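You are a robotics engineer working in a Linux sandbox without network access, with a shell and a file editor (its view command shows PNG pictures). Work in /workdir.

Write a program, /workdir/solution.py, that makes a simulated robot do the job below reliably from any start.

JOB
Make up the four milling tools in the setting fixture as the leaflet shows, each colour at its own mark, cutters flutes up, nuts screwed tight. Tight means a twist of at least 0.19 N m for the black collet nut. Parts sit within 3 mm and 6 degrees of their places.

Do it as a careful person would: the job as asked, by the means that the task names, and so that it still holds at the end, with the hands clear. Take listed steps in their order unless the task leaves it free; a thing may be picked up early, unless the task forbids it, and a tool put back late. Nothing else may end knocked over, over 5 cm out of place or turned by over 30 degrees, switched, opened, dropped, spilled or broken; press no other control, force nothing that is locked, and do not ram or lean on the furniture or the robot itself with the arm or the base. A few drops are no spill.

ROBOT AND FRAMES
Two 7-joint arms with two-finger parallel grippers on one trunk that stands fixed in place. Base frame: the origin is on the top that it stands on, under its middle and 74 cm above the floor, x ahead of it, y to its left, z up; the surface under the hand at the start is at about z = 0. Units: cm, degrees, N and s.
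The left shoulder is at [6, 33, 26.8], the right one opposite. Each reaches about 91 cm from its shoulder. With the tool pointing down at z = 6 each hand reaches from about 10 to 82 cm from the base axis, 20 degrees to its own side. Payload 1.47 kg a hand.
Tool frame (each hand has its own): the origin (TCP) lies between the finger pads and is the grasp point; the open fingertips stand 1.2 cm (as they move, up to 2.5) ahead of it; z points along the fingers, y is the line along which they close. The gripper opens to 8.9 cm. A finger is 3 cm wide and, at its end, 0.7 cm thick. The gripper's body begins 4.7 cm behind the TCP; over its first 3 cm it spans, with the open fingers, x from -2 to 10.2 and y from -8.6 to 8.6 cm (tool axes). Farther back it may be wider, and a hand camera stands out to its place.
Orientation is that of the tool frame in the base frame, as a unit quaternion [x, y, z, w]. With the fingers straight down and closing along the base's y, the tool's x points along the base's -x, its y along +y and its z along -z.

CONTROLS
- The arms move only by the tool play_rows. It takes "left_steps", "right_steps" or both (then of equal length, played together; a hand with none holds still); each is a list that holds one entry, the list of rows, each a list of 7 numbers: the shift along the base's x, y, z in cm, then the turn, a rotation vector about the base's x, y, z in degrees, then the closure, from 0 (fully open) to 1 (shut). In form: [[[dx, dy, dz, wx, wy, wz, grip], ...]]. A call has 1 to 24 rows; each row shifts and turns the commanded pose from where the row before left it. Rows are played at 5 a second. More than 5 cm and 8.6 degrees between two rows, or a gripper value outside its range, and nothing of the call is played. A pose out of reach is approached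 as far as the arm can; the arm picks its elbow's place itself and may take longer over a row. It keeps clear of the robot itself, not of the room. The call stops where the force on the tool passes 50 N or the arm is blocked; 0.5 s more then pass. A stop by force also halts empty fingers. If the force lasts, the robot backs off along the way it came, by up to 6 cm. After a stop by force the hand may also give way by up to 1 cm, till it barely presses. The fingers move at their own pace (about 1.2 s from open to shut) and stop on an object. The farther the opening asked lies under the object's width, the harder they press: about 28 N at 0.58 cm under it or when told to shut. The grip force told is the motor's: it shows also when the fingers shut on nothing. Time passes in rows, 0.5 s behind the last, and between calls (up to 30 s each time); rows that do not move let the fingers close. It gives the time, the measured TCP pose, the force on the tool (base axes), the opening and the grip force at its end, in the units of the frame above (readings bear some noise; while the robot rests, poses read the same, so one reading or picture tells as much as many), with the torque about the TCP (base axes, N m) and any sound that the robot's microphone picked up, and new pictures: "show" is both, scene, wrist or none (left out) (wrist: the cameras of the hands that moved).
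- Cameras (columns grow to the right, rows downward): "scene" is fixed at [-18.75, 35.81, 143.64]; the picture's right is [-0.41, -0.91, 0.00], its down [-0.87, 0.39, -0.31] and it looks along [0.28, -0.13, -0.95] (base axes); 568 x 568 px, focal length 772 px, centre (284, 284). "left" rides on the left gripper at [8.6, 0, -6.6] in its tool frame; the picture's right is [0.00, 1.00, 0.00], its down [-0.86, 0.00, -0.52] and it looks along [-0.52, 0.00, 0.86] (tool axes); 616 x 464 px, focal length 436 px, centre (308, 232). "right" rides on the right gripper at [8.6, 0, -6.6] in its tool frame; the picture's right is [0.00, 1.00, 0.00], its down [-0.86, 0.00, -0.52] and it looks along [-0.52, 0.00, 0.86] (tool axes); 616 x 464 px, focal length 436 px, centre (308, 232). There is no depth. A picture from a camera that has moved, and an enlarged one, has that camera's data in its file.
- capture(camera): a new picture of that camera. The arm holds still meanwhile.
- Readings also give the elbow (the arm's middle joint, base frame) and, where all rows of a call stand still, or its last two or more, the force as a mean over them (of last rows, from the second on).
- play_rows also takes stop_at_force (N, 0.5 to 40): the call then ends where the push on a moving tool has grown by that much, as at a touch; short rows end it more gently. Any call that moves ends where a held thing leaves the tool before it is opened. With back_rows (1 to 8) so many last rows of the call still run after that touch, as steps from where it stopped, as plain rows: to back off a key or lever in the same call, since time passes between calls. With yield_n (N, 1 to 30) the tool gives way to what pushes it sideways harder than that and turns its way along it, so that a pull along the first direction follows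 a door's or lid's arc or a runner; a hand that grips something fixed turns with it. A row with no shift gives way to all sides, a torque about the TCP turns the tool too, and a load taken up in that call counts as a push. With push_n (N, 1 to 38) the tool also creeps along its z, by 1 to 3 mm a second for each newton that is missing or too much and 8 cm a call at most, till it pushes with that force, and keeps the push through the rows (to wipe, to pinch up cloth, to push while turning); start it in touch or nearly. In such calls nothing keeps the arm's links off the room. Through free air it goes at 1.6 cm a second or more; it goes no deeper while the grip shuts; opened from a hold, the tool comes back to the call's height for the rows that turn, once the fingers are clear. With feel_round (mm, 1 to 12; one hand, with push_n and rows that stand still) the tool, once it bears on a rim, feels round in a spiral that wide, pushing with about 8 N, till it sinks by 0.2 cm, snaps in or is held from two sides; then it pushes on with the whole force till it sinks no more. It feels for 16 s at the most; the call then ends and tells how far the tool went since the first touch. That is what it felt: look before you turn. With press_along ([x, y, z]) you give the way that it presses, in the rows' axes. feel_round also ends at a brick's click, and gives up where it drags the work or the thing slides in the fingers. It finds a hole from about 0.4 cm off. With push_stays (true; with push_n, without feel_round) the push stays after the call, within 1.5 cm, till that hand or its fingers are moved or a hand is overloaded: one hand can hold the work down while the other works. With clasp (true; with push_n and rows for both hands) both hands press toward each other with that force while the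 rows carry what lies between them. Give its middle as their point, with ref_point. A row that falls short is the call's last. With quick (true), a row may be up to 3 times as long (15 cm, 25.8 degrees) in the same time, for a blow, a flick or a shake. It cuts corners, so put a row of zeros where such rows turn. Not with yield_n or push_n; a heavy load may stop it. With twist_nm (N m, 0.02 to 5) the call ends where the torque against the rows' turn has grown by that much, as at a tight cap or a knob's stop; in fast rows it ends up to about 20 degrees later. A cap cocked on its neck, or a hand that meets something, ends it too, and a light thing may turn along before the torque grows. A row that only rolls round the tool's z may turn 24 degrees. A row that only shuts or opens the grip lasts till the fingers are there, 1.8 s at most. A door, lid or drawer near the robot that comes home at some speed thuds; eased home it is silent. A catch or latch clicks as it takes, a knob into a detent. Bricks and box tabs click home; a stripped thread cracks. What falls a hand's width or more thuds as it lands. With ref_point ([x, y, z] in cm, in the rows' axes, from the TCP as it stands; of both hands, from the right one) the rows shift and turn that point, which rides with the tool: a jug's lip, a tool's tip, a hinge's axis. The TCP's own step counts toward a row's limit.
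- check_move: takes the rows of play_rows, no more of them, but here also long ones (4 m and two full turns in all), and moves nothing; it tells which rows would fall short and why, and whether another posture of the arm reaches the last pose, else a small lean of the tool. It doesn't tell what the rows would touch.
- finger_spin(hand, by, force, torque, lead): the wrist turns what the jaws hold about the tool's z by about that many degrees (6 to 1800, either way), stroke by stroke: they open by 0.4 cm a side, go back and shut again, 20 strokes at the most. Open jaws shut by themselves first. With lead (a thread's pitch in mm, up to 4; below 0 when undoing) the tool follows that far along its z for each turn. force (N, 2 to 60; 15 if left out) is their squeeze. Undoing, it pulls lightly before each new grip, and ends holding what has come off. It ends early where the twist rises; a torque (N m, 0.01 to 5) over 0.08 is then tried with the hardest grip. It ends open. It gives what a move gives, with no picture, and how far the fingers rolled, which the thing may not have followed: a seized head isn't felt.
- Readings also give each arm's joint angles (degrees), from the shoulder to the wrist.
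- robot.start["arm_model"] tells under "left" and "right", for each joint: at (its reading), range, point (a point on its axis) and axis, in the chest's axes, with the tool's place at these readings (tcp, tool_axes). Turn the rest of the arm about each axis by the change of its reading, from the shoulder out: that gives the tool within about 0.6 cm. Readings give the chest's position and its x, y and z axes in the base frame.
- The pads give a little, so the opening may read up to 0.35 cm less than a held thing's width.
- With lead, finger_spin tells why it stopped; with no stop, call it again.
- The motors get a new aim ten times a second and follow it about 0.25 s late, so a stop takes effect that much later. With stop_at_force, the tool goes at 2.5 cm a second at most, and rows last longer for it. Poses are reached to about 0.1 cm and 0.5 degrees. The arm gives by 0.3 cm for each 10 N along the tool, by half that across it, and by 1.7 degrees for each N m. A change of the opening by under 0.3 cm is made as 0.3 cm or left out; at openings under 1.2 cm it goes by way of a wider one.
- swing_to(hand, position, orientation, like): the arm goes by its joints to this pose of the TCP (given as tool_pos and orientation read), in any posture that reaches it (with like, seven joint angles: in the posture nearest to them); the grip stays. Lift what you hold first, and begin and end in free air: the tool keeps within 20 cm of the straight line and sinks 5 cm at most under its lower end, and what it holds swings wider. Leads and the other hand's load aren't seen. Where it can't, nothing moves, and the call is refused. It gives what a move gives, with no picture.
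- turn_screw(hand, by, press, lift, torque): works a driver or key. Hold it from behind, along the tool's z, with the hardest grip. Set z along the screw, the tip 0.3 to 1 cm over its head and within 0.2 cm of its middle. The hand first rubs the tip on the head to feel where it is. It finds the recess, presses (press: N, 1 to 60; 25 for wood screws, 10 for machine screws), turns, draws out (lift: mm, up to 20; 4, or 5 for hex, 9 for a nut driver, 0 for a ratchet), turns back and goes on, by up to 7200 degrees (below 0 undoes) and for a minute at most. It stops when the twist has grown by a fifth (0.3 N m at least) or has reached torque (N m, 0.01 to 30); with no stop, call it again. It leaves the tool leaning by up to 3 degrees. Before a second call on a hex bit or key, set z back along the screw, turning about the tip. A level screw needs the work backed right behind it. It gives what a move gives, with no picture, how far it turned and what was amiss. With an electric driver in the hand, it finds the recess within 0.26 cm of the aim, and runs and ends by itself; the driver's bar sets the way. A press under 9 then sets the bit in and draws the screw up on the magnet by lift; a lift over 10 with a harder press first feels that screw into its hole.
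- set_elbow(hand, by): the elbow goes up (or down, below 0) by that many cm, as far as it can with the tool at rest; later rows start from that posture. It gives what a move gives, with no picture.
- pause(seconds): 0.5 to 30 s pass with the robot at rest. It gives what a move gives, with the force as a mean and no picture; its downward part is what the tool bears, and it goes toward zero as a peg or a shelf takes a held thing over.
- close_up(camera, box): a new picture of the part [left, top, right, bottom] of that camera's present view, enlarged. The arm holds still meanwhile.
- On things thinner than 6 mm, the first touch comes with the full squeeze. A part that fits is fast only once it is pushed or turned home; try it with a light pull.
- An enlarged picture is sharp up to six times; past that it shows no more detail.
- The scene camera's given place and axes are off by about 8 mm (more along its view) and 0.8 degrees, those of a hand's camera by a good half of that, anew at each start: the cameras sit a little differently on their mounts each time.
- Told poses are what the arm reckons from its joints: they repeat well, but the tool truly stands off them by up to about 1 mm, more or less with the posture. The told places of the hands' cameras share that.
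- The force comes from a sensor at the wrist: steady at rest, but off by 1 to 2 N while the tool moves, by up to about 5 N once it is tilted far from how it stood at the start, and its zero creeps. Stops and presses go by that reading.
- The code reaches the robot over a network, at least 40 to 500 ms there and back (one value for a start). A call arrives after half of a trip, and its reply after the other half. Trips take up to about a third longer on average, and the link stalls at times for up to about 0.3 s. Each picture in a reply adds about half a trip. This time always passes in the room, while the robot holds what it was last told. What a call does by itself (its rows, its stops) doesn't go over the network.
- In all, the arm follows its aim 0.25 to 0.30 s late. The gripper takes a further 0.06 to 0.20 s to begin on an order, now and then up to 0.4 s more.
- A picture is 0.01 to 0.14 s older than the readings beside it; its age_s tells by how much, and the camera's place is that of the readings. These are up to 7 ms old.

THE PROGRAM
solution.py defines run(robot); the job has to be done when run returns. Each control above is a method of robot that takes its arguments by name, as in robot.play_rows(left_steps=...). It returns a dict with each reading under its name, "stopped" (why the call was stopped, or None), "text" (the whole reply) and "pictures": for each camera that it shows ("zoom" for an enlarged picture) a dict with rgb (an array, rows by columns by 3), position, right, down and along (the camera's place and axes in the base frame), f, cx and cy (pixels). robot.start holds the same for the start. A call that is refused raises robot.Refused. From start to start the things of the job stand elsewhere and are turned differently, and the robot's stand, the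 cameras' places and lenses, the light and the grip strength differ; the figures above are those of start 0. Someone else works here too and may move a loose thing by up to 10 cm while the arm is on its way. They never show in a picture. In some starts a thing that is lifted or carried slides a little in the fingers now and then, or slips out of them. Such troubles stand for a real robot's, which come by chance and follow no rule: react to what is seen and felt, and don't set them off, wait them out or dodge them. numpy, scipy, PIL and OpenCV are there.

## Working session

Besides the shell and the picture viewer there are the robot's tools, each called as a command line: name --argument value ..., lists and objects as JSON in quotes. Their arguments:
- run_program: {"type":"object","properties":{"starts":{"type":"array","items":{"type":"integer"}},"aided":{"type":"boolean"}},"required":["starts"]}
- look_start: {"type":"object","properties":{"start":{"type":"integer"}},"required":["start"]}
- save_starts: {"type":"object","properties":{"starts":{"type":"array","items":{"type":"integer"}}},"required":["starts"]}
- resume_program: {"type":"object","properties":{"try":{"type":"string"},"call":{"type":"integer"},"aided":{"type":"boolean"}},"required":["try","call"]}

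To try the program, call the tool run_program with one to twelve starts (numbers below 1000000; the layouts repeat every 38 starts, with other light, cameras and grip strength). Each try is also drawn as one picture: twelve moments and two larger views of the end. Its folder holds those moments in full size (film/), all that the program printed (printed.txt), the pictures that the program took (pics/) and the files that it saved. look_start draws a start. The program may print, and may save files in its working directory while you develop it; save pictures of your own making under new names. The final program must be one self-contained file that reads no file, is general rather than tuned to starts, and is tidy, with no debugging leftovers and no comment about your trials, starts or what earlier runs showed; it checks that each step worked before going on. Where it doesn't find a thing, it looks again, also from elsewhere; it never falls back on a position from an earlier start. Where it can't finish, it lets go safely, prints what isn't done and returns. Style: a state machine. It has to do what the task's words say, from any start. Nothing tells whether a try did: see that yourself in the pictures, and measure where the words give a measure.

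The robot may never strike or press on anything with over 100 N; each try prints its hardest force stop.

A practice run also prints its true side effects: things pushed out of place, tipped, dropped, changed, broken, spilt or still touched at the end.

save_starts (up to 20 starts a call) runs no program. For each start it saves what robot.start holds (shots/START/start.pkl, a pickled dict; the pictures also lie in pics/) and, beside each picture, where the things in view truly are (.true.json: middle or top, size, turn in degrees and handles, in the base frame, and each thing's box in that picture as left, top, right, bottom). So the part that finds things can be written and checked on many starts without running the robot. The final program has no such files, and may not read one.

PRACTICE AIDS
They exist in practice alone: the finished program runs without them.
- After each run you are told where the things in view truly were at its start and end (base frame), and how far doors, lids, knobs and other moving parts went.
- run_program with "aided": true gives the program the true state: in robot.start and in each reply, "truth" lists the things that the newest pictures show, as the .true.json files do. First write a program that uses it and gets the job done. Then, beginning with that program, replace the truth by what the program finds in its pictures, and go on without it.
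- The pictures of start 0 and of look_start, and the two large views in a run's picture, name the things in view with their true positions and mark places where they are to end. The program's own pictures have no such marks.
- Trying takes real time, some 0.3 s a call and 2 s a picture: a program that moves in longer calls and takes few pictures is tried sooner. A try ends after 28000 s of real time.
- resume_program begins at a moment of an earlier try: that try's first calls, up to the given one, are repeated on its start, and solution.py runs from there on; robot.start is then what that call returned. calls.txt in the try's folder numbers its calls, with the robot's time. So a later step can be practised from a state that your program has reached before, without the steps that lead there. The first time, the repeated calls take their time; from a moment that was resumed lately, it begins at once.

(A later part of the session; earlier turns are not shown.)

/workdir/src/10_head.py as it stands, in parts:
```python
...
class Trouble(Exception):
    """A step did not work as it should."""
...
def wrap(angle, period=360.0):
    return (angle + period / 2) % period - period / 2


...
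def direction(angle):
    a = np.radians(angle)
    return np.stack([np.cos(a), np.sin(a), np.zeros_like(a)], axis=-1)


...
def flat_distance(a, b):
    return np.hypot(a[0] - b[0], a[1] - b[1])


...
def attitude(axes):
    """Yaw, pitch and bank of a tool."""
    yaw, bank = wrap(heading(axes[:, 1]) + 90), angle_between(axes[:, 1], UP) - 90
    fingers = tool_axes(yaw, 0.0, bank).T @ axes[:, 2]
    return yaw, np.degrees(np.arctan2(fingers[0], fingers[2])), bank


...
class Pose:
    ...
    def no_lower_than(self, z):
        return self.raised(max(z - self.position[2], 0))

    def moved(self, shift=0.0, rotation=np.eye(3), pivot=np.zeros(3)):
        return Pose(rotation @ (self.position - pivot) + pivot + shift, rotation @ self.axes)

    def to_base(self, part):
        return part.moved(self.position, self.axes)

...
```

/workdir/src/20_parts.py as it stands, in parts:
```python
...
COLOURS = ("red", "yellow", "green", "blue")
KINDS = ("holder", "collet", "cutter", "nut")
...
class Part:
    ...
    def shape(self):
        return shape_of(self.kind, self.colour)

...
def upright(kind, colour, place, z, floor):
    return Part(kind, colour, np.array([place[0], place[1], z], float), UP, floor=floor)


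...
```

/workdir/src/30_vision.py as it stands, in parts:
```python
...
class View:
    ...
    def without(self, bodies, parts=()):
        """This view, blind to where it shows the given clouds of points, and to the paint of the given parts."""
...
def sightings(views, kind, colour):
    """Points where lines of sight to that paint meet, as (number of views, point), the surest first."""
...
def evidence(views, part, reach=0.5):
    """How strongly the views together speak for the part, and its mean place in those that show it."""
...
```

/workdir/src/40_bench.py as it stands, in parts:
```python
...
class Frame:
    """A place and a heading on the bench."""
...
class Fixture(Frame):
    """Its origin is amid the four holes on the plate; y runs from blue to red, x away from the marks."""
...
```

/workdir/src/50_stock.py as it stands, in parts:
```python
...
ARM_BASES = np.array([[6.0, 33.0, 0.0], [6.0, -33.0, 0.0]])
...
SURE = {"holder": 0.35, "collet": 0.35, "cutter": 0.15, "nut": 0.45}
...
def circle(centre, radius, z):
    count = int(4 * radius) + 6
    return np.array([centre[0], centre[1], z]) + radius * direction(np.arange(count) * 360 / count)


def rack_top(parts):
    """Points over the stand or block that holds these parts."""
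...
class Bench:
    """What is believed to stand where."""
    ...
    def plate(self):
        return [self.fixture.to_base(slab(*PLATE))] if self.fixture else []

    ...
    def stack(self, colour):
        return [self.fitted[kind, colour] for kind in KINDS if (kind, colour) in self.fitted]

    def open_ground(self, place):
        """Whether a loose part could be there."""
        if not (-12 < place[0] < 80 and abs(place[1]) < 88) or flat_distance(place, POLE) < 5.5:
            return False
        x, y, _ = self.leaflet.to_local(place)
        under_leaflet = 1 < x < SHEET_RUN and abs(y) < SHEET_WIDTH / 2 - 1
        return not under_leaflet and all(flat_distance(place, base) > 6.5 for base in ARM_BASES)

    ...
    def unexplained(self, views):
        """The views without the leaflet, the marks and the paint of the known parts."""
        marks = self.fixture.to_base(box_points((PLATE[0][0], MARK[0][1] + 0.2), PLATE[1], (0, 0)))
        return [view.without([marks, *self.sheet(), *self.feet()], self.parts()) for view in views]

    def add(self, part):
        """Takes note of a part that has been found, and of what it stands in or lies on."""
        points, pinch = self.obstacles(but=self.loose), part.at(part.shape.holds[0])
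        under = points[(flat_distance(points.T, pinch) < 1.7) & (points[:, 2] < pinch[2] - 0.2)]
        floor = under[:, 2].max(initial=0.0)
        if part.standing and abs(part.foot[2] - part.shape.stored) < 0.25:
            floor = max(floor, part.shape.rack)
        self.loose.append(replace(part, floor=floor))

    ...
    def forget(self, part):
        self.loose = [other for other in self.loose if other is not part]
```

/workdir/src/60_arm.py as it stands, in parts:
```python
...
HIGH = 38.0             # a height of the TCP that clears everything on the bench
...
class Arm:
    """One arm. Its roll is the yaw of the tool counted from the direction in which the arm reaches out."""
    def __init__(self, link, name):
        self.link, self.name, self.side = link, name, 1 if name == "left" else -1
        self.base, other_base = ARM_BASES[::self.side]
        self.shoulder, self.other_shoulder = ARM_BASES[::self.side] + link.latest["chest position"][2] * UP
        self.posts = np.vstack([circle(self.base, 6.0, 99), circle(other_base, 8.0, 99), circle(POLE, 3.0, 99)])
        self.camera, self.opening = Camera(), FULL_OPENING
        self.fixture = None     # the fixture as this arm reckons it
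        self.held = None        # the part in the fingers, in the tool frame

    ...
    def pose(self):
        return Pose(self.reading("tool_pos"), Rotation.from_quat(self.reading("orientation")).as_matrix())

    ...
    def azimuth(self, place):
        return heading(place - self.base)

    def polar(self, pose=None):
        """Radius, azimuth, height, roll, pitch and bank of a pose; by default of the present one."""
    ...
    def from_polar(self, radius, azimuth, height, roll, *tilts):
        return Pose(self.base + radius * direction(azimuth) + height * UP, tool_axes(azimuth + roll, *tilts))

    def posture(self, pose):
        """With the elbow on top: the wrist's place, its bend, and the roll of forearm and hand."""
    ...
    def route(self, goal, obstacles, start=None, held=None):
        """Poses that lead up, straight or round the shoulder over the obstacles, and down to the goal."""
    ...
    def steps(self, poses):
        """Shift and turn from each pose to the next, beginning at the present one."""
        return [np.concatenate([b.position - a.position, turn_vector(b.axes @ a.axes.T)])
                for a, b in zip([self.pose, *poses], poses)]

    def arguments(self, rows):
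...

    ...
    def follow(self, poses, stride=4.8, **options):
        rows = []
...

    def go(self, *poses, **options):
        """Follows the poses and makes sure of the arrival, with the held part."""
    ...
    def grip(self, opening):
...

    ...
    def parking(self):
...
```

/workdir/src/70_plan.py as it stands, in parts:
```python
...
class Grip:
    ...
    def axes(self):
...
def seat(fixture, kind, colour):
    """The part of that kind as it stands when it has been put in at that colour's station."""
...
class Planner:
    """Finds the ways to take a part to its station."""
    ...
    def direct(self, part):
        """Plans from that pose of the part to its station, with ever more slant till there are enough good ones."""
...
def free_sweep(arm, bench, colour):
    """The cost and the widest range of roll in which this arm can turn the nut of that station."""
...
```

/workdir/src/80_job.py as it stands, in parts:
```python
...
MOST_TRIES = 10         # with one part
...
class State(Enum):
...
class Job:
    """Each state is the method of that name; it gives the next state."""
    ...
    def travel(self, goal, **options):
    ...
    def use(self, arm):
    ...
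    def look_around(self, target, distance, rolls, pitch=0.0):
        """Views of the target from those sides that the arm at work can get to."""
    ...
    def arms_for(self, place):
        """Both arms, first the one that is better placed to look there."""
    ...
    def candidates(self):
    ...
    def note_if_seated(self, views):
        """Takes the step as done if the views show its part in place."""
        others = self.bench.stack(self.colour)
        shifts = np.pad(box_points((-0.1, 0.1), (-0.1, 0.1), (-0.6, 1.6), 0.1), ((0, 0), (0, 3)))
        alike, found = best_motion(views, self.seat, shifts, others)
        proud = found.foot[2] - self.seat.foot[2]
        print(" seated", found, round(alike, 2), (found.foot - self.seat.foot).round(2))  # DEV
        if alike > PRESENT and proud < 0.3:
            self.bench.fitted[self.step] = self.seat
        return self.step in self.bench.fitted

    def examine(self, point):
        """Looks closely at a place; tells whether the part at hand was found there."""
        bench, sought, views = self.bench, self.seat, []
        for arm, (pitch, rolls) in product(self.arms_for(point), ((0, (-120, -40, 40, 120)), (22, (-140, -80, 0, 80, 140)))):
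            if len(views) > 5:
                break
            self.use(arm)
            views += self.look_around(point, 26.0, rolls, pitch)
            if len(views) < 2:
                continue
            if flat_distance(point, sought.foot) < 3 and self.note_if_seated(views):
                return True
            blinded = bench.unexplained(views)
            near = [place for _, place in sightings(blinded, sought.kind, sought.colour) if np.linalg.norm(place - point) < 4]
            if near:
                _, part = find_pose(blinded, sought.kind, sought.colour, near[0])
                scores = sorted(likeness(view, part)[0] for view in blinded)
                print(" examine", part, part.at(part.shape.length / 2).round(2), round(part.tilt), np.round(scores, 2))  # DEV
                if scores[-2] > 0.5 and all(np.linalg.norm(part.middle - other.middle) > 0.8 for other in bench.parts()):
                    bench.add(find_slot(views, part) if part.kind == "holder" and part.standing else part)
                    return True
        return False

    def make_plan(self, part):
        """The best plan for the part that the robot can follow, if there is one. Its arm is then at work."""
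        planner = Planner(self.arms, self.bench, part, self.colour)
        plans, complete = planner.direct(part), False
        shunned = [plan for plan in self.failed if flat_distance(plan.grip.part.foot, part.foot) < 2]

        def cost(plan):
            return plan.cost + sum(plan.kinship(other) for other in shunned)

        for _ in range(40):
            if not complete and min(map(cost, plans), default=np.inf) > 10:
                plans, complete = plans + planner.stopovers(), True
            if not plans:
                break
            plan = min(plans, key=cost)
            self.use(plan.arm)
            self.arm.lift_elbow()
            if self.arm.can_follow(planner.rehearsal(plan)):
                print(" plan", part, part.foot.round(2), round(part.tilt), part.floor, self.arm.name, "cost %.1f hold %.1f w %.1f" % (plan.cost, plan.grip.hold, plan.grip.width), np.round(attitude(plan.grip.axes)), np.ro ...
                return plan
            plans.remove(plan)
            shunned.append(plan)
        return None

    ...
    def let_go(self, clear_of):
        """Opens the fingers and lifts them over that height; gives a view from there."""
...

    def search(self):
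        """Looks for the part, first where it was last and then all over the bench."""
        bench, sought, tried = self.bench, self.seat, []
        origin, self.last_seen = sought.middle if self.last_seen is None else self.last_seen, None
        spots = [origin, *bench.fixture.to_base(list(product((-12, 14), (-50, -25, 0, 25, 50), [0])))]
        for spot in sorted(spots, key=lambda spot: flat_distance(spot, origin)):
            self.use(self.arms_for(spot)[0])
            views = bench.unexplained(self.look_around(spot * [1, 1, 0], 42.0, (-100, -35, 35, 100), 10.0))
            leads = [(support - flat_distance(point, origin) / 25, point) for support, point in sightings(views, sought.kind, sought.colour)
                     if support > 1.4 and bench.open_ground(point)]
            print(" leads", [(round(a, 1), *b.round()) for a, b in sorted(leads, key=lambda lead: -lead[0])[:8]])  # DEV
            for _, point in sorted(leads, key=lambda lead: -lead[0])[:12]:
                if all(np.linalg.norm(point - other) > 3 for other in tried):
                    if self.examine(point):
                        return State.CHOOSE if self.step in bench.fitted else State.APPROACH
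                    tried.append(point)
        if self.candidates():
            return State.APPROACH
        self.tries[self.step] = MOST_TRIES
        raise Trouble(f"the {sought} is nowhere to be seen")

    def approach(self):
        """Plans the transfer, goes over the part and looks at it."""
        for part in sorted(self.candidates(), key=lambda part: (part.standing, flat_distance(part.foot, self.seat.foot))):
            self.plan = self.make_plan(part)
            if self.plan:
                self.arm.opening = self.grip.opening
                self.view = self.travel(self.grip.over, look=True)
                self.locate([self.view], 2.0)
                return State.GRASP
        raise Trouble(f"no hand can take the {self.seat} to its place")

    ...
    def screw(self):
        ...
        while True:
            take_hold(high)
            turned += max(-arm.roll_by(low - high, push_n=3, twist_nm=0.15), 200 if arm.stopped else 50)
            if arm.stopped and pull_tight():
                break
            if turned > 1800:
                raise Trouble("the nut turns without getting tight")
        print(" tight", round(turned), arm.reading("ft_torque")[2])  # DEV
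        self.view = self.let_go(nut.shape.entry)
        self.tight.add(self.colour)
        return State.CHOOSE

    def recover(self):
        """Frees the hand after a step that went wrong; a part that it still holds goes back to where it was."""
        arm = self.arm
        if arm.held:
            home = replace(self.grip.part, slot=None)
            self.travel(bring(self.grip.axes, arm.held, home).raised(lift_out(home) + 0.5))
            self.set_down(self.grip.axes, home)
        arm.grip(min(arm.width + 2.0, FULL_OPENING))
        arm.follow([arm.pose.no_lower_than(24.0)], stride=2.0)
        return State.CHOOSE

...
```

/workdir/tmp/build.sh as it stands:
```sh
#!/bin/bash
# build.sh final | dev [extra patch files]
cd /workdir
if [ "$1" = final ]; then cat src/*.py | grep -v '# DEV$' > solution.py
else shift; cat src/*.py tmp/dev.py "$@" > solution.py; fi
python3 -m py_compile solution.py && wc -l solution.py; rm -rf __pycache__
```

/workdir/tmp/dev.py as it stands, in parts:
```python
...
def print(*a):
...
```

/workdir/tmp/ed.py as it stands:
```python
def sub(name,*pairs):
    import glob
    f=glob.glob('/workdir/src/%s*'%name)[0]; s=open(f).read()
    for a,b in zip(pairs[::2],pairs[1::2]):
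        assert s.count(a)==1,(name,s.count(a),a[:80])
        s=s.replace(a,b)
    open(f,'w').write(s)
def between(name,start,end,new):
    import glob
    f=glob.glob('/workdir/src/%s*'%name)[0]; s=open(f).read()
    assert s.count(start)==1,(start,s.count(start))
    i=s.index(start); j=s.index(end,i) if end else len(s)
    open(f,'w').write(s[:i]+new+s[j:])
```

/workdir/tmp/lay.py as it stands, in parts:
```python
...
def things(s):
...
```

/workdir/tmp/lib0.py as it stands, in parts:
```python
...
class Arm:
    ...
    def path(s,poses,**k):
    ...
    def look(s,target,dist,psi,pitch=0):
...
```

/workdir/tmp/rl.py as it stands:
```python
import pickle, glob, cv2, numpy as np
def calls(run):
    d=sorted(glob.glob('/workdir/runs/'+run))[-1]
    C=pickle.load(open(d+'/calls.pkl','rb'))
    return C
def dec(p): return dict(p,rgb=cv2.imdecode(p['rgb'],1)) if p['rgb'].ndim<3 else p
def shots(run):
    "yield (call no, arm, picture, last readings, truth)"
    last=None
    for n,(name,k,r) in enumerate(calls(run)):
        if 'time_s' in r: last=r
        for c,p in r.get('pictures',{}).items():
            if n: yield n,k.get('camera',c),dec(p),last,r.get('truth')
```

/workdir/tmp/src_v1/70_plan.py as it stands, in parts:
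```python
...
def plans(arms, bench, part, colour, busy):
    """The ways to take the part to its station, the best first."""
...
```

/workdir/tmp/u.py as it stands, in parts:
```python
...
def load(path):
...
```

```bash
cd /workdir && cat tmp/lib.py tmp/g1.py tmp/lay.py; grep -n "check_move" runs/023_start125/log.txt | awk -F'#' '{print $2}' | awk '$1>480 && $1<600' | cut -c1-170 | head -50
```

```text
import glob as _g
for _f in sorted(_g.glob('/workdir/src/*.py')): exec(compile(open(_f).read(),_f,'exec'))
from rl import *
from montage import montage
import time
np.set_printoptions(suppress=True,linewidth=170,precision=2)
def tpart(t):
    n=t['name'].split(); k=n[-1]; c=n[0]
    if k not in KINDS: return None
    p=upright(k,c,t['centre'],t["centre"][2]-shape_of(k,c).length/2,0.)
    return replace(p,slot=direction(float(t['yaw'])))
def overlay(v,parts,scale=1,crop=None):
    im=cv2.resize(v.rgb[...,::-1],None,fx=scale,fy=scale,interpolation=cv2.INTER_CUBIC)
    for p in parts:
        for q in v.project(p.outline(v.eye)[0] if isinstance(p,Part) else p)*scale-.5: cv2.circle(im,tuple(np.round(np.clip(q,-999,9999)*8).astype(int)),5,(255,0,255),-1,cv2.LINE_AA,3)
    if crop: im=cv2.getRectSubPix(im,(crop,crop),tuple(float(a) for a in v.project(parts[0].middle)*scale))
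    return im
def P(t): return t and Part(*t)
def views(run):
    "list of dict(n,name,view,ctx,truth parts,r)"
    C=calls(run); cal=C[0][2]['cal']; cams={}; out=[]
    for a in ('left','right'):
        cams[a]=Camera(); cams[a].mount,cams[a].gains=cal[a][:2]
    for n,(name,k,r) in enumerate(C):
        for c,p in r.get('pictures',{}).items():
            if n and c in cams and 'time_s' in r:
                x=dict(r['ctx'],n=n,r=r,cam=c,run=run,fixture=cal[c][2] and Fixture(*cal[c][2]),leaflet=cal['leaflet'] and Frame(*cal['leaflet']))
                x['view']=View(dec(p),cams[c],np.array(r[c+'_tool_pos']),r[c+'_width'])
                x['state']=x['state'][-1] if x['state'] else ''
                x['part']=P(x['part']); x['held']=P(x['held']); x['fitted']={k:P(v) for k,v in x['fitted'].items()}; x['loose']=[P(v) for v in x['loose']]
                x['truth']=[p for p in map(tpart,r.get('truth') or []) if p]
                out.append(x)
    return out
def crop(v,point,half,size=240,mask=None,parts=(),text=''):
    c=v.project(point); h=half*v.scale_at(point); k=size/(2*h)
    M=np.array([[k,0,size/2-k*(c[0]-.5)-.5],[0,k,size/2-k*(c[1]-.5)-.5]])
    im=cv2.warpAffine(np.ascontiguousarray(v.rgb[...,::-1]),M,(size,size),flags=cv2.INTER_CUBIC)
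    if mask:
        m=cv2.warpAffine(v.mask(mask),M,(size,size),flags=cv2.INTER_NEAREST)
        cv2.drawContours(im,cv2.findContours(m,cv2.RETR_LIST,cv2.CHAIN_APPROX_NONE)[0],-1,(255,255,0),1)
    for p in parts:
        for q in (v.project(p.outline(v.eye)[0])-c)*k+size/2-.5: cv2.circle(im,tuple(np.round(np.clip(q,-999,9999)*8).astype(int)),4,(255,0,255),-1,cv2.LINE_AA,3)
    cv2.putText(im,text,(2,12),0,.42,(0,0,0),3); cv2.putText(im,text,(2,12),0,.42,(255,255,255),1)
    return im
from drops import *
import pickle,os,sys
class L: latest={'chest position':[0,0,26.8]}
if not os.path.exists('cases.pkl'):
    PS=dict(pickle.load(open('poses0.pkl','rb'))+pickle.load(open('poses1.pkl','rb'))); out=[]
    tp=lambda p:(p.kind,p.colour,p.foot,p.axis,p.slot,p.shape.rack)
    for i,d in enumerate(drops()):
        if i in PS and i!=49:
            x=d['x']; first=[y for y in d['V'] if y['loose']][0]
            out.append((i,d['run'],d['station'],PS[i],(x['fixture'].origin,x['fixture'].yaw),(x['leaflet'].origin,x['leaflet'].yaw),[tp(p) for p in x['loose']],{k:tp(p) for k,p in x['fitted'].items()},[tp(p) for p in first['loose']]))
    pickle.dump(out,open('cases.pkl','wb'))
def cases():
  for i,run,st,p,fx,lf,loose,fitted,first in pickle.load(open('cases.pkl','rb')):
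    b=Bench(); b.fixture=Fixture(*fx); b.leaflet=Frame(*lf); b.loose=[Part(*q) for q in loose]; b.fitted={k:Part(*q) for k,q in fitted.items()}
    b.racks=[rack_top([Part(*q) for q in first if q[0]==k]) for k in KINDS[:3]]
    arms=[Arm(L,n) for n in('left','right')]
    for a in arms: a.fixture=b.fixture
    b.add(Part(*p)); yield i,run,st,b,arms,b.loose[-1]
if __name__=='__main__':
  for i,run,st,b,arms,p in cases():
    t=time.time(); pl=Planner(arms,b,p,st); D=sorted(pl.direct(p),key=lambda q:q.cost); t1=time.time()-t
    f=lambda D:'%3d %s %5.1f %3.0f>%3.0f b%d h%.1f w%.1f'%(len(D),D[0].arm.name[0],D[0].cost,D[0].grip.pitch,attitude(D[0].put)[1],D[0].grip.bank,D[0].grip.hold,D[0].grip.width) if D else '  NONE             '
    R=sorted(pl.stopovers(),key=lambda q:q.cost) if not D or D[0].cost>9 else None
    print('%2d'%i,run,p.kind[:3],'%3.0f'%p.tilt,'fl %4.1f'%p.floor,'%4.0f%4.0f'%tuple(b.fixture.to_local(p.middle)[:2]),f(D),'' if R is None else '| '+f(R)+' %.0fs'%(time.time()-t),flush=True)
import json,glob,numpy as np,pickle
def things(s):
    T={}
    for f in glob.glob('/workdir/shots/%d/pics/*.true.json'%s):
        for t in json.load(open(f))['things']: T[t['name']+str(np.round(t['centre']))]=t
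    return list(T.values())
if __name__=='__main__':
    L=pickle.load(open('labels.pkl','rb'))
    print(type(L), list(L.items())[:1] if isinstance(L,dict) else L[:1])
    names=set()
    for s in range(38):
        T=things(s); names|={t['name'] for t in T}
        f=lambda n:' '.join('%.0f,%.0f'%tuple(t['centre'][:2])+('/%.0f'%t['yaw'] if 'nut' not in n else '') for t in T if t['name'].endswith(n))
        print(s,'| L',f('leaflet'),'| S',f('stand'),'| Co',f('collet block'),'| Cu',f('cutter block'),'| N',f('nut'))
    print(names)
506 check_move  right hand would fall short: row 10, 11, 12 (row 10: the arm would meet the robot's body; short by 2.0 cm and 0.0 degrees; another posture of the arm reac
508 check_move  left hand would fall short: row 10, 11, 12 (row 10: the arm would meet the robot's body; short by 2.3 cm and 0.0 degrees; another posture of the arm reach
511 check_move  right hand would fall short: row 9, 10, 11, 12, 13 (row 9: the arm would meet the robot's body; short by 2.8 cm and 4.0 degrees; another posture of the ar
513 check_move  left hand would fall short: row 4, 5, 6, 7, 8, 9, 10, 11, 12, 13, 14, 15, 16, 17, 18, 19, 20, 21 (row 4: the arm would meet the robot's body; short by 7.3
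516 check_move  right hand would fall short: row 10, 11, 12 (row 10: the arm would meet the robot's body; short by 2.1 cm and 3.0 degrees; another posture of the arm reac
518 check_move  left hand would fall short: row 9, 10, 11, 12 (row 9: the arm would meet the other arm; short by 0.8 cm and 0.0 degrees; another posture of the arm reache
521 check_move  right hand would fall short: row 9, 10, 11, 12 (row 9: the arm would meet the robot's body; short by 1.3 cm and 2.0 degrees; another posture of the arm re
523 check_move  right hand would fall short: row 10, 11, 12 (row 10: the arm would meet the robot's body; short by 1.9 cm and 3.0 degrees; another posture of the arm reac
525 check_move  left hand would fall short: row 9, 10, 11, 12, 13 (row 9: the arm would meet the other arm; short by 1.7 cm and 2.0 degrees; another posture of the arm re
526 check_move  left hand would fall short: row 9, 10, 11, 12, 13, 14, 15, 16, 17, 18, 19, 20 (row 9: the arm would meet the other arm; short by 0.8 cm and 0.0 degrees; a
528 check_move  right hand would fall short: row 10, 11, 12, 13, 14, 15, 16, 17, 18, 19, 20, 21, 22 (row 10: the arm would meet the robot's body; short by 2.1 cm and 3.0 
530 check_move  left hand would fall short: row 9, 10, 11, 12, 13, 14, 15, 16, 17, 18, 19, 20, 21, 22 (row 9: the arm would meet the other arm; short by 0.8 cm and 0.0 de
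533 check_move  right hand would fall short: row 10, 11, 12 (row 10: the arm would meet the robot's body; short by 1.9 cm and 3.0 degrees; another posture of the arm reac
535 check_move  left hand would fall short: row 9, 10, 11, 12, 13, 14, 15, 16, 17, 18, 19, 20 (row 9: the arm would meet the other arm; short by 1.9 cm and 2.0 degrees; a
538 check_move  right hand would fall short: row 8, 9, 10, 11, 12, 13 (row 8: the arm would meet the robot's body; short by 3.7 cm and 13.0 degrees; another posture of th
540 check_move  left hand would fall short: row 9, 10, 11, 12 (row 9: the arm would meet the other arm; short by 0.8 cm and 0.0 degrees; another posture of the arm reache
543 check_move  right hand would fall short: row 10, 11, 12, 13, 14, 15, 16, 17, 18, 19, 20 (row 10: the arm would meet the robot's body; short by 1.8 cm and 3.0 degrees;
545 check_move  left hand would fall short: row 10, 11, 12, 13, 14 (row 10: the arm would meet the robot's body; short by 1.8 cm and 0.0 degrees; another posture of the a
548 check_move  right hand would fall short: row 10, 11, 12, 13, 14, 15, 16, 17, 18, 19, 20, 21, 22 (row 10: the arm would meet the robot's body; short by 1.9 cm and 3.0 
550 check_move  left hand would fall short: row 4, 5, 6, 7, 8, 9, 10, 11, 12, 13, 14, 15, 16, 17, 18, 19, 20, 21, 22 (row 4: the arm would meet the robot's body; short by
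553 check_move  right hand would fall short: row 10, 11, 12, 13, 14, 15, 16, 17, 18, 19, 20 (row 10: the arm would meet the robot's body; short by 1.9 cm and 3.0 degrees;
555 check_move  left hand would fall short: row 9, 10, 11, 12, 13, 14, 15, 16, 17, 18, 19, 20 (row 9: the arm would meet the other arm; short by 1.7 cm and 2.0 degrees; a
556 check_move  left hand would fall short: row 4, 5, 6, 7, 8, 9, 10, 11, 12, 13, 14, 15, 16, 17, 18, 19, 20, 21, 22 (row 4: the arm would meet the robot's body; short by
558 check_move  right hand would fall short: row 10, 11, 12, 13, 14, 15, 16, 17, 18, 19, 20, 21, 22 (row 10: the arm would meet the robot's body; short by 1.6 cm and 2.0 
560 check_move  left hand would fall short: row 9, 10, 11, 12, 14, 15, 16, 17, 18, 19, 20, 21, 22 (row 9: the arm would meet the other arm; short by 0.6 cm and 0.0 degree
563 check_move  right hand would fall short: row 10, 11, 12 (row 10: the arm would meet the robot's body; short by 1.9 cm and 3.0 degrees; another posture of the arm reac
565 check_move  left hand would fall short: row 9, 10, 11, 12, 13, 14, 15, 16, 17, 18, 19, 20, 21, 22 (row 9: the arm would meet the other arm; short by 1.7 cm and 2.0 de
568 check_move  right hand would fall short: row 10, 11, 12 (row 10: the arm would meet the robot's body; short by 2.1 cm and 3.0 degrees; another posture of the arm reac
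570 check_move  left hand would fall short: row 9, 10, 11, 12, 13, 14, 15, 16, 17, 18, 19, 20, 21, 22 (row 9: the arm would meet the other arm; short by 1.1 cm and 0.0 de
572 check_move  right hand would fall short: row 9, 10, 11, 12 (row 9: the arm would meet the robot's body; short by 0.7 cm and 2.0 degrees; another posture of the arm re
574 check_move  left hand would fall short: row 4, 5, 6, 7, 8, 9, 10, 11, 12, 13, 14, 15, 16, 17, 18, 19, 20, 21, 22 (row 4: the arm would meet the robot's body; short by
577 check_move  right hand would fall short: row 10, 11, 12 (row 10: the arm would meet the robot's body; short by 1.9 cm and 2.0 degrees; another posture of the arm reac
579 check_move  left hand would fall short: row 9, 10, 11, 12, 13, 17 (row 9: the arm would meet the other arm; short by 1.1 cm and 0.0 degrees; another posture of the ar
582 check_move  right hand would fall short: row 10, 11, 12, 13, 14, 15, 16, 17, 18, 19, 20, 21, 22 (row 10: the arm would meet the robot's body; short by 2.1 cm and 3.0 
584 check_move  left hand would fall short: row 4, 5, 6, 7, 8, 9, 10, 11, 12, 13, 14, 15, 16, 17, 18, 19, 20, 21, 22 (row 4: the arm would meet the robot's body; short by
587 check_move  right hand would fall short: row 10, 11, 12 (row 10: the arm would meet the robot's body; short by 1.9 cm and 2.0 degrees; another posture of the arm reac
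589 check_move  left hand would fall short: row 9, 10, 11, 12 (row 9: the arm would meet the other arm; short by 0.9 cm and 0.0 degrees; another posture of the arm reache
592 check_move  right hand would fall short: row 10, 11, 12, 14, 15, 16, 17 (row 10: the arm would meet the robot's body; short by 1.9 cm and 2.0 degrees; another posture
594 check_move  left hand would fall short: row 4, 5, 6, 7, 8, 9, 10, 11, 12, 13, 14, 15, 16, 17, 18, 19, 20, 21, 22 (row 4: the arm would meet the robot's body; short by
597 check_move  right hand would fall short: row 10, 11, 12 (row 10: the arm would meet the robot's body; short by 1.8 cm and 2.0 degrees; another posture of the arm reac
```

```bash
cd /workdir && cat > tmp/p_self.py <<'E'
def survey(s):
    import re
    for s.arm in sorted(s.arms, key=lambda arm: -arm.side * arm.pose.position[1]):
        s.arm.go(s.arm.pose.no_lower_than(HIGH)); s.travel(s.arm.parking())
    arm=s.arms[1]; out=[]
    arm.opening=6.2
    arm.go(*arm.route(arm.from_polar(34,-50,HIGH,0),np.zeros((0,3))))
    arm.link.latest=_SPY.set_elbow(hand='right',by=15)
    R=[27,24,22,20,19,18,17,16,15,14,13,12,11.5,11,10.5,10,9.5,9,8.5,8,7]
    for z in (3.6,9,16):
      for roll in (0,-30,45,-60,90,-120,135,-150):
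        for pitch in (-60,-45,-30,-15,0,15,30,45):
            P=[arm.from_polar(34,-50,25,roll,0),arm.from_polar(34,-50,z,roll,pitch)]+[arm.from_polar(r,-50,z,roll,pitch) for r in R]
            t=_SPY._r.check_move(**arm.arguments(arm.steps(P)))['text']
            m=re.search(r'short: row (\d+)',t); k=int(m.group(1)) if m else 99
            out.append((z,roll,pitch,([50,34]+R)[k-1] if k<99 else 0,t))
    _pickle.dump(out,open('self.pkl','wb'))
    return State.DONE
Job.survey=survey
E
tmp/build.sh dev tmp/p_self.py
```

```text
1916 solution.py
```

run_program --starts '[125]' --aided true

```text
start 125: the program ran to its end; ended at 56 s after 199 calls; force stops 0; side effects: none; picture: runs/024_start125/film.png
truly, at the start (base frame, cm): red tool holder middle [45.3, 31.6, 6.8], turned -97.0 degrees; red collet middle [32.1, -38.4, 2.3], turned -80.0 degrees; red milling cutter middle [43.8, -39.2, 4.8], turned -84.0 degrees; yellow tool holder middle [37.7, 36.4, 6.8], turned -162.0 degrees; yellow collet middle [34.1, -49.1, 2.3], turned -80.0 degrees; yellow milling cutter middle [42.7, -28.4, 4.8], turned -84.0 degrees; green tool holder middle [40.6, 24.0, 6.8], turned -52.0 degrees; green collet middle [31.2, -33.1, 2.3], turned -80.0 degrees; green milling cutter middle [43.2, -33.8, 4.8], turned -84.0 degrees; blue tool holder middle [32.9, 28.7, 6.8], turned -112.0 degrees; blue collet middle [33.1, -43.8, 2.3], turned -80.0 degrees; blue milling cutter middle [42.1, -23.0, 4.8], turned -84.0 degrees; black collet nut middle [15.9, -18.1, 1.3], turned 118.0 degrees; black collet nut middle [15.8, -31.7, 1.3], turned 94.0 degrees; black collet nut middle [17.5, -38.6, 1.3], turned 73.0 degrees; black collet nut middle [12.9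, -54.4, 1.3], turned 117.0 degrees
truly, at the end (base frame, cm): red tool holder middle [45.3, 31.6, 6.8], turned -97.0 degrees; red collet middle [32.1, -38.4, 2.3], turned -80.0 degrees; red milling cutter middle [43.8, -39.2, 4.8], turned -84.0 degrees; yellow tool holder middle [37.7, 36.4, 6.8], turned -162.0 degrees; yellow collet middle [34.1, -49.1, 2.3], turned -80.0 degrees; yellow milling cutter middle [42.7, -28.4, 4.8], turned -84.0 degrees; green tool holder middle [40.6, 24.0, 6.8], turned -52.0 degrees; green collet middle [31.2, -33.1, 2.3], turned -80.0 degrees; green milling cutter middle [43.2, -33.8, 4.8], turned -84.0 degrees; blue tool holder middle [32.9, 28.7, 6.8], turned -112.0 degrees; blue collet middle [33.1, -43.8, 2.3], turned -80.0 degrees; blue milling cutter middle [42.1, -23.0, 4.8], turned -84.0 degrees; black collet nut middle [15.9, -18.1, 1.3], turned 118.0 degrees; black collet nut middle [15.8, -31.7, 1.3], turned 94.0 degrees; black collet nut middle [17.5, -38.6, 1.3], turned 73.0 degrees; black collet nut middle [12.9, -54.4, 1.3], turned 117.0 degrees
Not done: red holder not fitted, yellow holder not fitted, green holder not fitted, blue holder not fitted, red collet not fitted, yellow collet not fitted, greREAL 120 CPU 1
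```

```bash
cd /workdir/tmp && cat > h1.py <<'E'
from lib import *
import pickle,re
D=pickle.load(open('../runs/024_start125/self.pkl','rb'))
class L: latest={'chest position':[0,0,26.8]}
arm=Arm(L,'right')
for z in (3.6,9,16):
  print('z',z,'  first failing r / stretch there')
  for roll in (0,-30,45,-60,90,-120,135,-150):
    s=''
    for d in D:
        if d[0]==z and d[1]==roll:
            w=arm.posture(arm.from_polar(min(max(d[3],7),34),-50,z,roll,d[2]))[0]
            s+='%5.1f%s/%4.1f '%(d[3],'b' if 'body' in d[4] else 'j' if 'joint' in d[4] else ' ',np.linalg.norm(w-arm.shoulder))
    print('%5d'%roll,s)
print({re.sub(r'[\d., ]+',' ',d[4]) for d in D})
from lay import things
print(sorted(round(min(flat_distance(t['centre'],b) for b in ARM_BASES),1) for s in range(38) for t in things(s) if t['name'].endswith('nut'))[:40])
E
python3 h1.py
```

```text
z 3.6   first failing r / stretch there
    0   9.5b/27.4   9.5b/21.6   9.0b/14.9  10.0j/ 9.4  16.0j/ 8.5  24.0b/10.3  24.0b/18.3  27.0b/14.9 
  -30  10.5b/27.5  10.5b/21.7  10.0b/15.1  10.5j/ 9.3  16.0j/ 8.5  22.0b/ 9.4  22.0b/10.6  24.0b/12.2 
   45  12.0b/27.6  11.5b/21.5  11.5b/15.6  12.0b/10.0  16.0j/ 8.5  20.0b/ 8.6  22.0j/11.3  24.0b/14.4 
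  -60  12.0b/25.9  12.0b/20.3  11.5b/14.1  13.0b/ 9.9  17.0j/ 9.5  20.0b/10.3  20.0j/11.6  16.0b/11.8 
   90  14.0b/22.4  15.0b/17.8  15.0b/12.9  15.0j/ 8.9  16.0j/ 8.5  16.0b/ 9.9  14.0b/12.0  13.0b/16.5 
 -120  16.0b/16.9  16.0b/11.8  19.0j/10.5  20.0b/10.3  18.0b/10.5  13.0j/ 9.9  11.5b/14.1  12.0b/20.3 
  135  17.0b/13.5  22.0j/12.6  22.0b/11.3  22.0b/10.8  17.0j/ 9.5  12.0b/10.0  11.0b/15.1  11.5b/21.5 
 -150  27.0b/15.0  27.0b/15.0  20.0b/ 5.3  24.0b/11.4  20.0b/12.5  14.0b/12.7  11.5b/16.6  11.5b/22.7 
z 9   first failing r / stretch there
    0   9.5b/27.1   9.5b/22.2   9.5b/17.0   9.5b/11.7  14.0j/ 9.4  22.0j/ 9.2  24.0b/ 5.1  27.0b/15.7 
  -30  10.5b/27.1  10.5b/22.2  10.5b/17.1  10.0b/11.6  14.0j/ 9.4  20.0j/ 8.7  27.0b/11.3  27.0b/11.5 
   45  11.5b/26.8  12.0b/22.4  11.5b/17.0  11.5b/12.1  14.0j/ 9.4  19.0j/ 9.2  22.0j/ 9.2  24.0j/11.5 
  -60  11.5b/25.0  12.0b/20.7  11.5b/15.6  11.5b/11.2  14.0j/ 9.4  16.0j/ 8.6  17.0j/ 9.1  15.0b/10.6 
   90  13.0b/21.0  14.0b/17.2  14.0b/13.3  14.0b/10.4  14.0j/ 9.4  14.0b/10.4  14.0b/13.3  13.0b/16.6 
 -120  16.0b/15.0  15.0b/10.6  19.0j/10.4  17.0j/ 9.3  14.0j/ 9.4  12.0b/11.6  12.0b/16.0  12.0b/20.7 
  135  22.0j/12.4  24.0b/11.5  22.0j/ 9.2  19.0j/ 9.2  14.0j/ 9.4  11.0b/11.7  11.0b/16.6  11.5b/22.0 
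 -150  27.0b/11.4  24.0j/ 5.5  27.0b/11.3  22.0j/10.4  18.0b/12.5  13.0b/13.9  11.5b/18.0  11.5b/23.2 
z 16   first failing r / stretch there
    0   8.5b/27.3   8.5b/23.9   8.5b/20.3  10.0b/17.5  12.0b/14.6  15.0j/11.2  24.0j/ 8.5  24.0b/ 1.7 
  -30  10.0b/27.8  10.0b/24.3  10.0b/20.7  10.0b/17.2  11.5b/14.4  14.0b/13.8  20.0j/10.4  27.0j/ 9.6 
   45  11.0b/27.4  11.0b/24.0  11.0b/20.5  11.0b/17.2  12.0b/14.6  13.0b/13.4  18.0j/11.7  22.0j/11.5 
  -60  11.0b/25.7  11.0b/22.5  11.0b/19.4  11.0b/16.5  12.0b/14.6  13.0b/13.6  14.0b/13.3  14.0b/13.9 
   90  11.5b/21.4  13.0b/19.4  13.0b/17.1  14.0b/15.9  14.0b/15.3  14.0b/15.9  13.0b/17.1  13.0b/19.4 
 -120  15.0b/15.6  15.0b/14.0  14.0b/13.3  13.0b/13.6  12.0b/14.6  11.0b/16.5  11.0b/19.4  11.0b/22.5 
  135  17.0b/11.3  17.0b/10.6  16.0b/11.5  14.0b/13.1  12.0b/14.6  11.0b/17.2  11.0b/20.5  11.0b/24.0 
 -150  27.0j/ 7.6  27.0b/ 9.6  22.0j/10.5  15.0j/12.6  15.0b/15.7  14.0b/19.4  10.5b/21.0  10.5b/24.7 
{"right hand would fall short: row (row : the arm would meet the robot's body; short by cm and degrees; no clear posture reaches the last pose from here)", 'right hand would fall short: row (row : joint at its end ( is at the shoulder); short by cm and degrees; no clear posture reaches the last pose from here)'}
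[np.float64(9.9), np.float64(10.0), np.float64(10.6), np.float64(11.2), np.float64(11.3), np.float64(11.5), np.float64(11.6), np.float64(11.6), np.float64(11.8), np.float64(11.8), np.float64(12.1), np.float64(12.1), np.float64(12.1), np.float64(12.1), np.float64(12.2), np.float64(12.3), np.float64(12.3), np.float64(12.4), np.float64(12.7), np.float64(12.8), np.float64(13.0), np.float64(13.1), np.float64(13.1), np.float64(13.3), np.float64(13.5), np.float64(13.6), np.float64(13.6), np.float64(13.7), np.float64(13.8), np.float64(13.9), np.float64(13.9), np.float64(14.0), np.float64(14.1), np.float64(14.2), np.float64(14.3), np.float64(14.3), np.float64(14.5), np.float64(14.5), np.float64(14.6), np.float64(14.7)]
```

```bash
cd /workdir/tmp && cat > e1.py <<'E'
from ed import *
sub('60','circle(self.base, 6.0, 99), circle(other_base, 8.0, 99)','circle(self.base, 7.8, 99), circle(other_base, 8.5, 99)')
E
python3 e1.py; cat > h2.py <<'E'
from lib import *
from lay import things
import sys
class L: latest={'chest position':[0,0,26.8]}
def world(s):
    T=things(s); b=Bench()
    f=[t for t in T if t['name'].endswith('fixture')][0]; l=[t for t in T if t['name'].endswith('leaflet')][0]
    return T,f,l
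if __name__=='__main__':
    T,f,l=world(11); print(f,l,[t for t in T if 'mark' in t['name']][:2]); C=calls('023_start125'); print(C[0][2]['cal'])
E
python3 h2.py; cat rl.py
```

```text
import pickle, glob, cv2, numpy as np
def calls(run):
    d=sorted(glob.glob('/workdir/runs/'+run))[-1]
    C=pickle.load(open(d+'/calls.pkl','rb'))
    return C
def dec(p): return dict(p,rgb=cv2.imdecode(p['rgb'],1)) if p['rgb'].ndim<3 else p
def shots(run):
    "yield (call no, arm, picture, last readings, truth)"
    last=None
    for n,(name,k,r) in enumerate(calls(run)):
        if 'time_s' in r: last=r
        for c,p in r.get('pictures',{}).items():
            if n: yield n,k.get('camera',c),dec(p),last,r.get('truth')Traceback (most recent call last):
  File "/workdir/tmp/h2.py", line 10, in <module>
    T,f,l=world(11); print(f,l,[t for t in T if 'mark' in t['name']][:2]); C=calls('023_start125'); print(C[0][2]['cal'])
          ~~~~~^^^^
  File "/workdir/tmp/h2.py", line 7, in world
    f=[t for t in T if t['name'].endswith('fixture')][0]; l=[t for t in T if t['name'].endswith('leaflet')][0]
      ~~~~~~~~~~~~~~~~~~~~~~~~~~~~~~~~~~~~~~~~~~~~~~~^^^
IndexError: list index out of range
```

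```bash
cd /workdir/tmp && python3 -c "
from lay import *
for t in things(11):
    if not any(t['name'].endswith(k) for k in ('holder','collet','cutter','nut')): print(t)
import json; print(json.load(open(glob.glob('/workdir/shots/11/pics/*scene.true.json')[0])).keys())
L=pickle.load(open('labels.pkl','rb')); print(type(L), str(list(L.items())[:1] if isinstance(L,dict) else L[:1])[:600])
from rl import *
print(calls('023_start125')[0][2]['cal'])
"; ls; grep -l "range(38)" *.py
```

```text
dict_keys(['time_s', 'things'])
<class 'dict'> [(0, [('y', np.float64(24.1), np.float64(18.5)), ('g', np.float64(24.3), np.float64(9.3)), ('b', np.float64(24.2), np.float64(0.5))])]
{'left': (array([-0.19025317, -0.34601822, -0.2388577 , -0.25297398, -0.14450012,
       -0.1586481 ]), array([1.0644004, 1.0108527, 0.9333333], dtype=float32), (array([28.99082569, -4.94865408,  7.80001291]), np.float64(-0.17231885578963985))), 'right': (array([ 0.53081322, -0.06224186,  0.00902242, -0.03685963,  0.04001083,
       -0.4185881 ]), array([1.037037  , 1.0061162 , 0.95977014], dtype=float32), (array([28.99216898, -4.97247938,  7.79998996]), np.float64(-0.09160949214391412))), 'leaflet': (array([49.98471567, -7.4118031 ,  0.        ]), np.float64(2.82768114421036))}
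ba0.py
build.sh
c6.py
cal0.npy
cases.pkl
d2.py
dev.py
drops.py
e1.py
ed.py
f0.txt
f1.py
f1.txt
g1.py
g2.py
h1.py
h2.py
hs.py
k1.py
k2.py
labels.pkl
last.sh
lay.py
lg.sh
lib.py
lib0.py
m.jpg
m.png
m2.jpg
montage.py
p_chaos.py
p_drops.py
p_hand.py
p_self.py
p_survey.py
p_touch.py
poses0.pkl
poses1.pkl
prof.py
rl.py
s1.py
s2.py
s3.py
s4.py
s5.py
s6.py
s7.py
s8.py
s9.py
show.py
src_v1
t1.py
t2.py
t3.py
u.py
v0.py
h1.py
lay.py
```

```bash
cd /workdir/tmp && df -h /workdir | tail -1; du -sh ../runs; cat > h2.py <<'E'
from lib import *
from lay import things
import sys,os,re
class L: latest={'chest position':[0,0,26.8]}
W=pickle.load(open('worlds.pkl','rb')) if os.path.exists('worlds.pkl') else {}
for d in sorted(glob.glob('../runs/*'),reverse=True):
    s=int(d.split('start')[1])%38
    if s in W or not os.path.exists(d+'/calls.pkl'): continue
    try: cal=calls(os.path.basename(d))[0][2].get('cal')
    except Exception: continue
    if cal and cal.get('leaflet') and cal['left'][2]: W[s]=(cal['left'][2],cal['leaflet'])
pickle.dump(W,open('worlds.pkl','wb'))
def world(s):
    b=Bench(); b.fixture=Fixture(*W[s][0]); b.leaflet=Frame(*W[s][1])
    b.loose=[replace(p,floor=p.shape.rack,slot=p.slot if p.kind=='holder' else None) for p in map(tpart,things(s))]
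    b.racks=[rack_top([p for p in b.loose if p.kind==k]) for k in KINDS[:3] if any(p.kind==k for p in b.loose)]
    arms=[Arm(L,n) for n in('left','right')]
    for a in arms: a.fixture=b.fixture
    return b,arms
if __name__=='__main__':
  print(len(W),sorted(set(range(38))-set(W)))
  for s in sorted(W):
    b,arms=world(s); o='%2d'%s
    for k,c in product(KINDS,COLOURS):
        st=seat(b.fixture,k,c); P=sorted([p for p in b.loose if (p.kind,p.colour)==(k,st.colour)],key=lambda p:flat_distance(p.foot,st.foot))
        if P:
            D=sorted(Planner(arms,b,P[0],c).direct(P[0]),key=lambda q:q.cost); b.forget(P[0])
            if not D: o+=' %s%s NONE'%(c[0],k[:2])
            elif D[0].cost>3: q=D[0]; o+=' %s%s %s %.0f r%.0f %.0f/%.0f>%.0f;'%(c[0],k[:2],q.arm.name[0],q.cost,flat_distance(P[0].foot,q.arm.base),wrap(q.grip.yaw-q.arm.azimuth(P[0].foot)),q.grip.pitch,wrap(attitude(q.put)[0]-q.arm.azimuth(st.foot)))
        b.fitted[k,c]=st
        if k=='nut':
            w=min(free_sweep(a,b,c) for a in arms)
            if w[2]-w[1]<150: o+=' SWEEP %s %.0f'%(c[0],w[2]-w[1])
    print(o,flush=True)
E
time python3 h2.py
```

```text
/dev/vda        252G  4.4G   77G   6% /
2.8G	../runs
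22 [9, 12, 13, 14, 15, 16, 17, 18, 19, 20, 21, 22, 23, 24, 25, 35]
 0 bnu r 3 r12 24/-30>-71;
 1 bnu r 3 r14 -45/-30>-71;
 2 gnu r 3 r14 13/-30>-2;Traceback (most recent call last):
  File "/workdir/tmp/h2.py", line 23, in <module>
    b,arms=world(s); o='%2d'%s
           ~~~~~^^^
  File "/workdir/tmp/h2.py", line 15, in world
    b.loose=[replace(p,floor=p.shape.rack,slot=p.slot if p.kind=='holder' else None) for p in map(tpart,things(s))]
                             ^^^^^^^
AttributeError: 'NoneType' object has no attribute 'shape'

real	0m9.084s
user	0m7.849s
sys	0m1.223s
```

```bash
cd /workdir/tmp && sed -i 's/for p in map(tpart,things(s))\]/for p in map(tpart,things(s)) if p]/' h2.py && time python3 h2.py
```

```text
22 [9, 12, 13, 14, 15, 16, 17, 18, 19, 20, 21, 22, 23, 24, 25, 35]
 0 bnu r 3 r12 24/-30>-71;
 1 bnu r 3 r14 -45/-30>-71;
 2 gnu r 3 r14 13/-30>-2;
 3 rnu r 5 r12 -32/-30>-31; ynu r 3 r14 -55/-30>-55;
 4 gnu r 3 r14 -1/-30>-2;
 5 ynu r 3 r14 -6/-30>-2; bnu r 3 r14 -48/-30>-62;
 6 gnu r 4 r14 55/-30>64; bnu r 4 r12 -29/-30>-62;
 7 rnu r 3 r16 69/-30>44; gnu r 3 r11 -0/-30>15;
 8 rnu l 9 r61 77/-10>77; ynu r 3 r13 -34/-30>5;
10 bcu l 3 r13 43/-30>48;
11 rnu r 3 r18 79/-30>104; ynu r 7 r10 7/-30>5; gnu r 3 r13 -19/-30>14;
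26 rnu r 3 r15 -62/-30>-51; ynu r 4 r13 -7/-30>-1;
27 gnu r 3 r15 -7/-30>-2; bnu r 4 r12 -19/-30>-71;
28 rnu r 6 r10 28/-40>29; ynu r 4 r17 -37/-20>-10;
29 ynu l 4 r60 108/-20>91;
30 rnu r 3 r15 -10/-20>-9;
31 rnu r 8 r12 -65/-40>-54; ynu r 3 r15 -4/-30>16;
32 gnu r 4 r11 -7/-30>-2;
33
34 bnu r 3 r13 12/-30>-71;
36 bnu r 3 r15 -47/-30>-71;
37 rnu l 13 r60 77/0>77; gnu r 3 r11 -5/-30>14;
real	0m41.629s
user	0m41.020s
sys	0m0.654s
```

```bash
cd /workdir/tmp && cat > e1.py <<'E'
from ed import *
sub('50','''    def add(self, part):''','''    def traces(self, views, kind, colour):
        """Where the views show signs of such a part that is not accounted for, as (strength, point)."""
        views = self.unexplained(views)
        if kind == "nut":
            views = [view.without(self.plate() + [part.cloud for part in self.fitted.values()]) for view in views]
        return [(support, point) for support, point in sightings(views, kind, colour)
                if support > 1.4 and self.open_ground(point)
                and (kind != "nut" or evidence(views, upright(kind, colour, point, point[2] - 1.3, 0.0), 1.0)[0] > SURE[kind])]

    def add(self, part):''')
between('80','    def search(self):','    def approach(self):','''    def search(self):
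        """Looks for the part, first where it was last and then all over the bench."""
        origin, self.last_seen = self.seat.middle if self.last_seen is None else self.last_seen, None
        if any(self.examine(point) for point in self.leads(origin)) or self.candidates():
            return State.CHOOSE if self.step in self.bench.fitted else State.APPROACH
        self.tries[self.step] += MOST_TRIES // 2
        raise Trouble(f"the {self.seat} is nowhere to be seen")

''')
sub('80','''    def examine(self, point):''','''    def leads(self, origin):
        """Looks over the bench from the origin outward, and yields the places that are worth a closer look."""
        sought = self.seat
        tried = [sought.middle] if flat_distance(origin, sought.foot) < 6 else []
        yield from tried
        spots = [origin, *self.bench.fixture.to_base(list(product((-12, 14), (-50, -25, 0, 25, 50), [0])))]
        for spot in sorted(spots, key=lambda spot: flat_distance(spot, origin)):
            self.use(self.arms_for(spot)[0])
            traces = self.bench.traces(self.look_around(spot * [1, 1, 0], 42.0, (-100, -35, 35, 100), 10.0), sought.kind, sought.colour)
            traces.sort(key=lambda trace: flat_distance(trace[1], origin) / 25 - trace[0])
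            print(" leads", spot.round(), *["%.1f@%.0f,%.0f,%.0f" % (a, *b) for a, b in traces[:8]])  # DEV
            for _, point in traces[:12]:
                if all(np.linalg.norm(point - other) > 3 for other in tried):
                    tried.append(point)
                    yield point

    def examine(self, point):''',
'''        arm.follow([arm.pose.no_lower_than(24.0)], stride=2.0)
        return State.CHOOSE''','''        for _ in range(4):
            with suppress(Trouble):
                arm.go(arm.pose.no_lower_than(24.0), stride=2.0)
                break
            arm.follow([arm.pose.moved(1.5 * (direction(arm.polar()[1]) - arm.pose.axes[:, 2]))], stride=0.5, stop_at_force=6)
        return State.CHOOSE''',
'''        self.view = self.let_go(nut.shape.entry)
''','''        self.view = self.let_go(nut.shape.entry)
        self.note_if_seated([self.view])  # DEV
''',
'''        others = self.bench.stack(self.colour)
''','''        others = [part for part in self.bench.stack(self.colour) if part.kind != self.kind]
''',
'''            plans.remove(plan)
''','''            print(" rejected", plan.arm.name, round(plan.cost, 1), np.round(attitude(plan.grip.axes)), np.round(attitude(plan.put)), bool(plan.stopover))  # DEV
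            plans.remove(plan)
''')
E
python3 e1.py; ./build.sh dev tmp/p_chaos.py
```

```text
1930 solution.py
```

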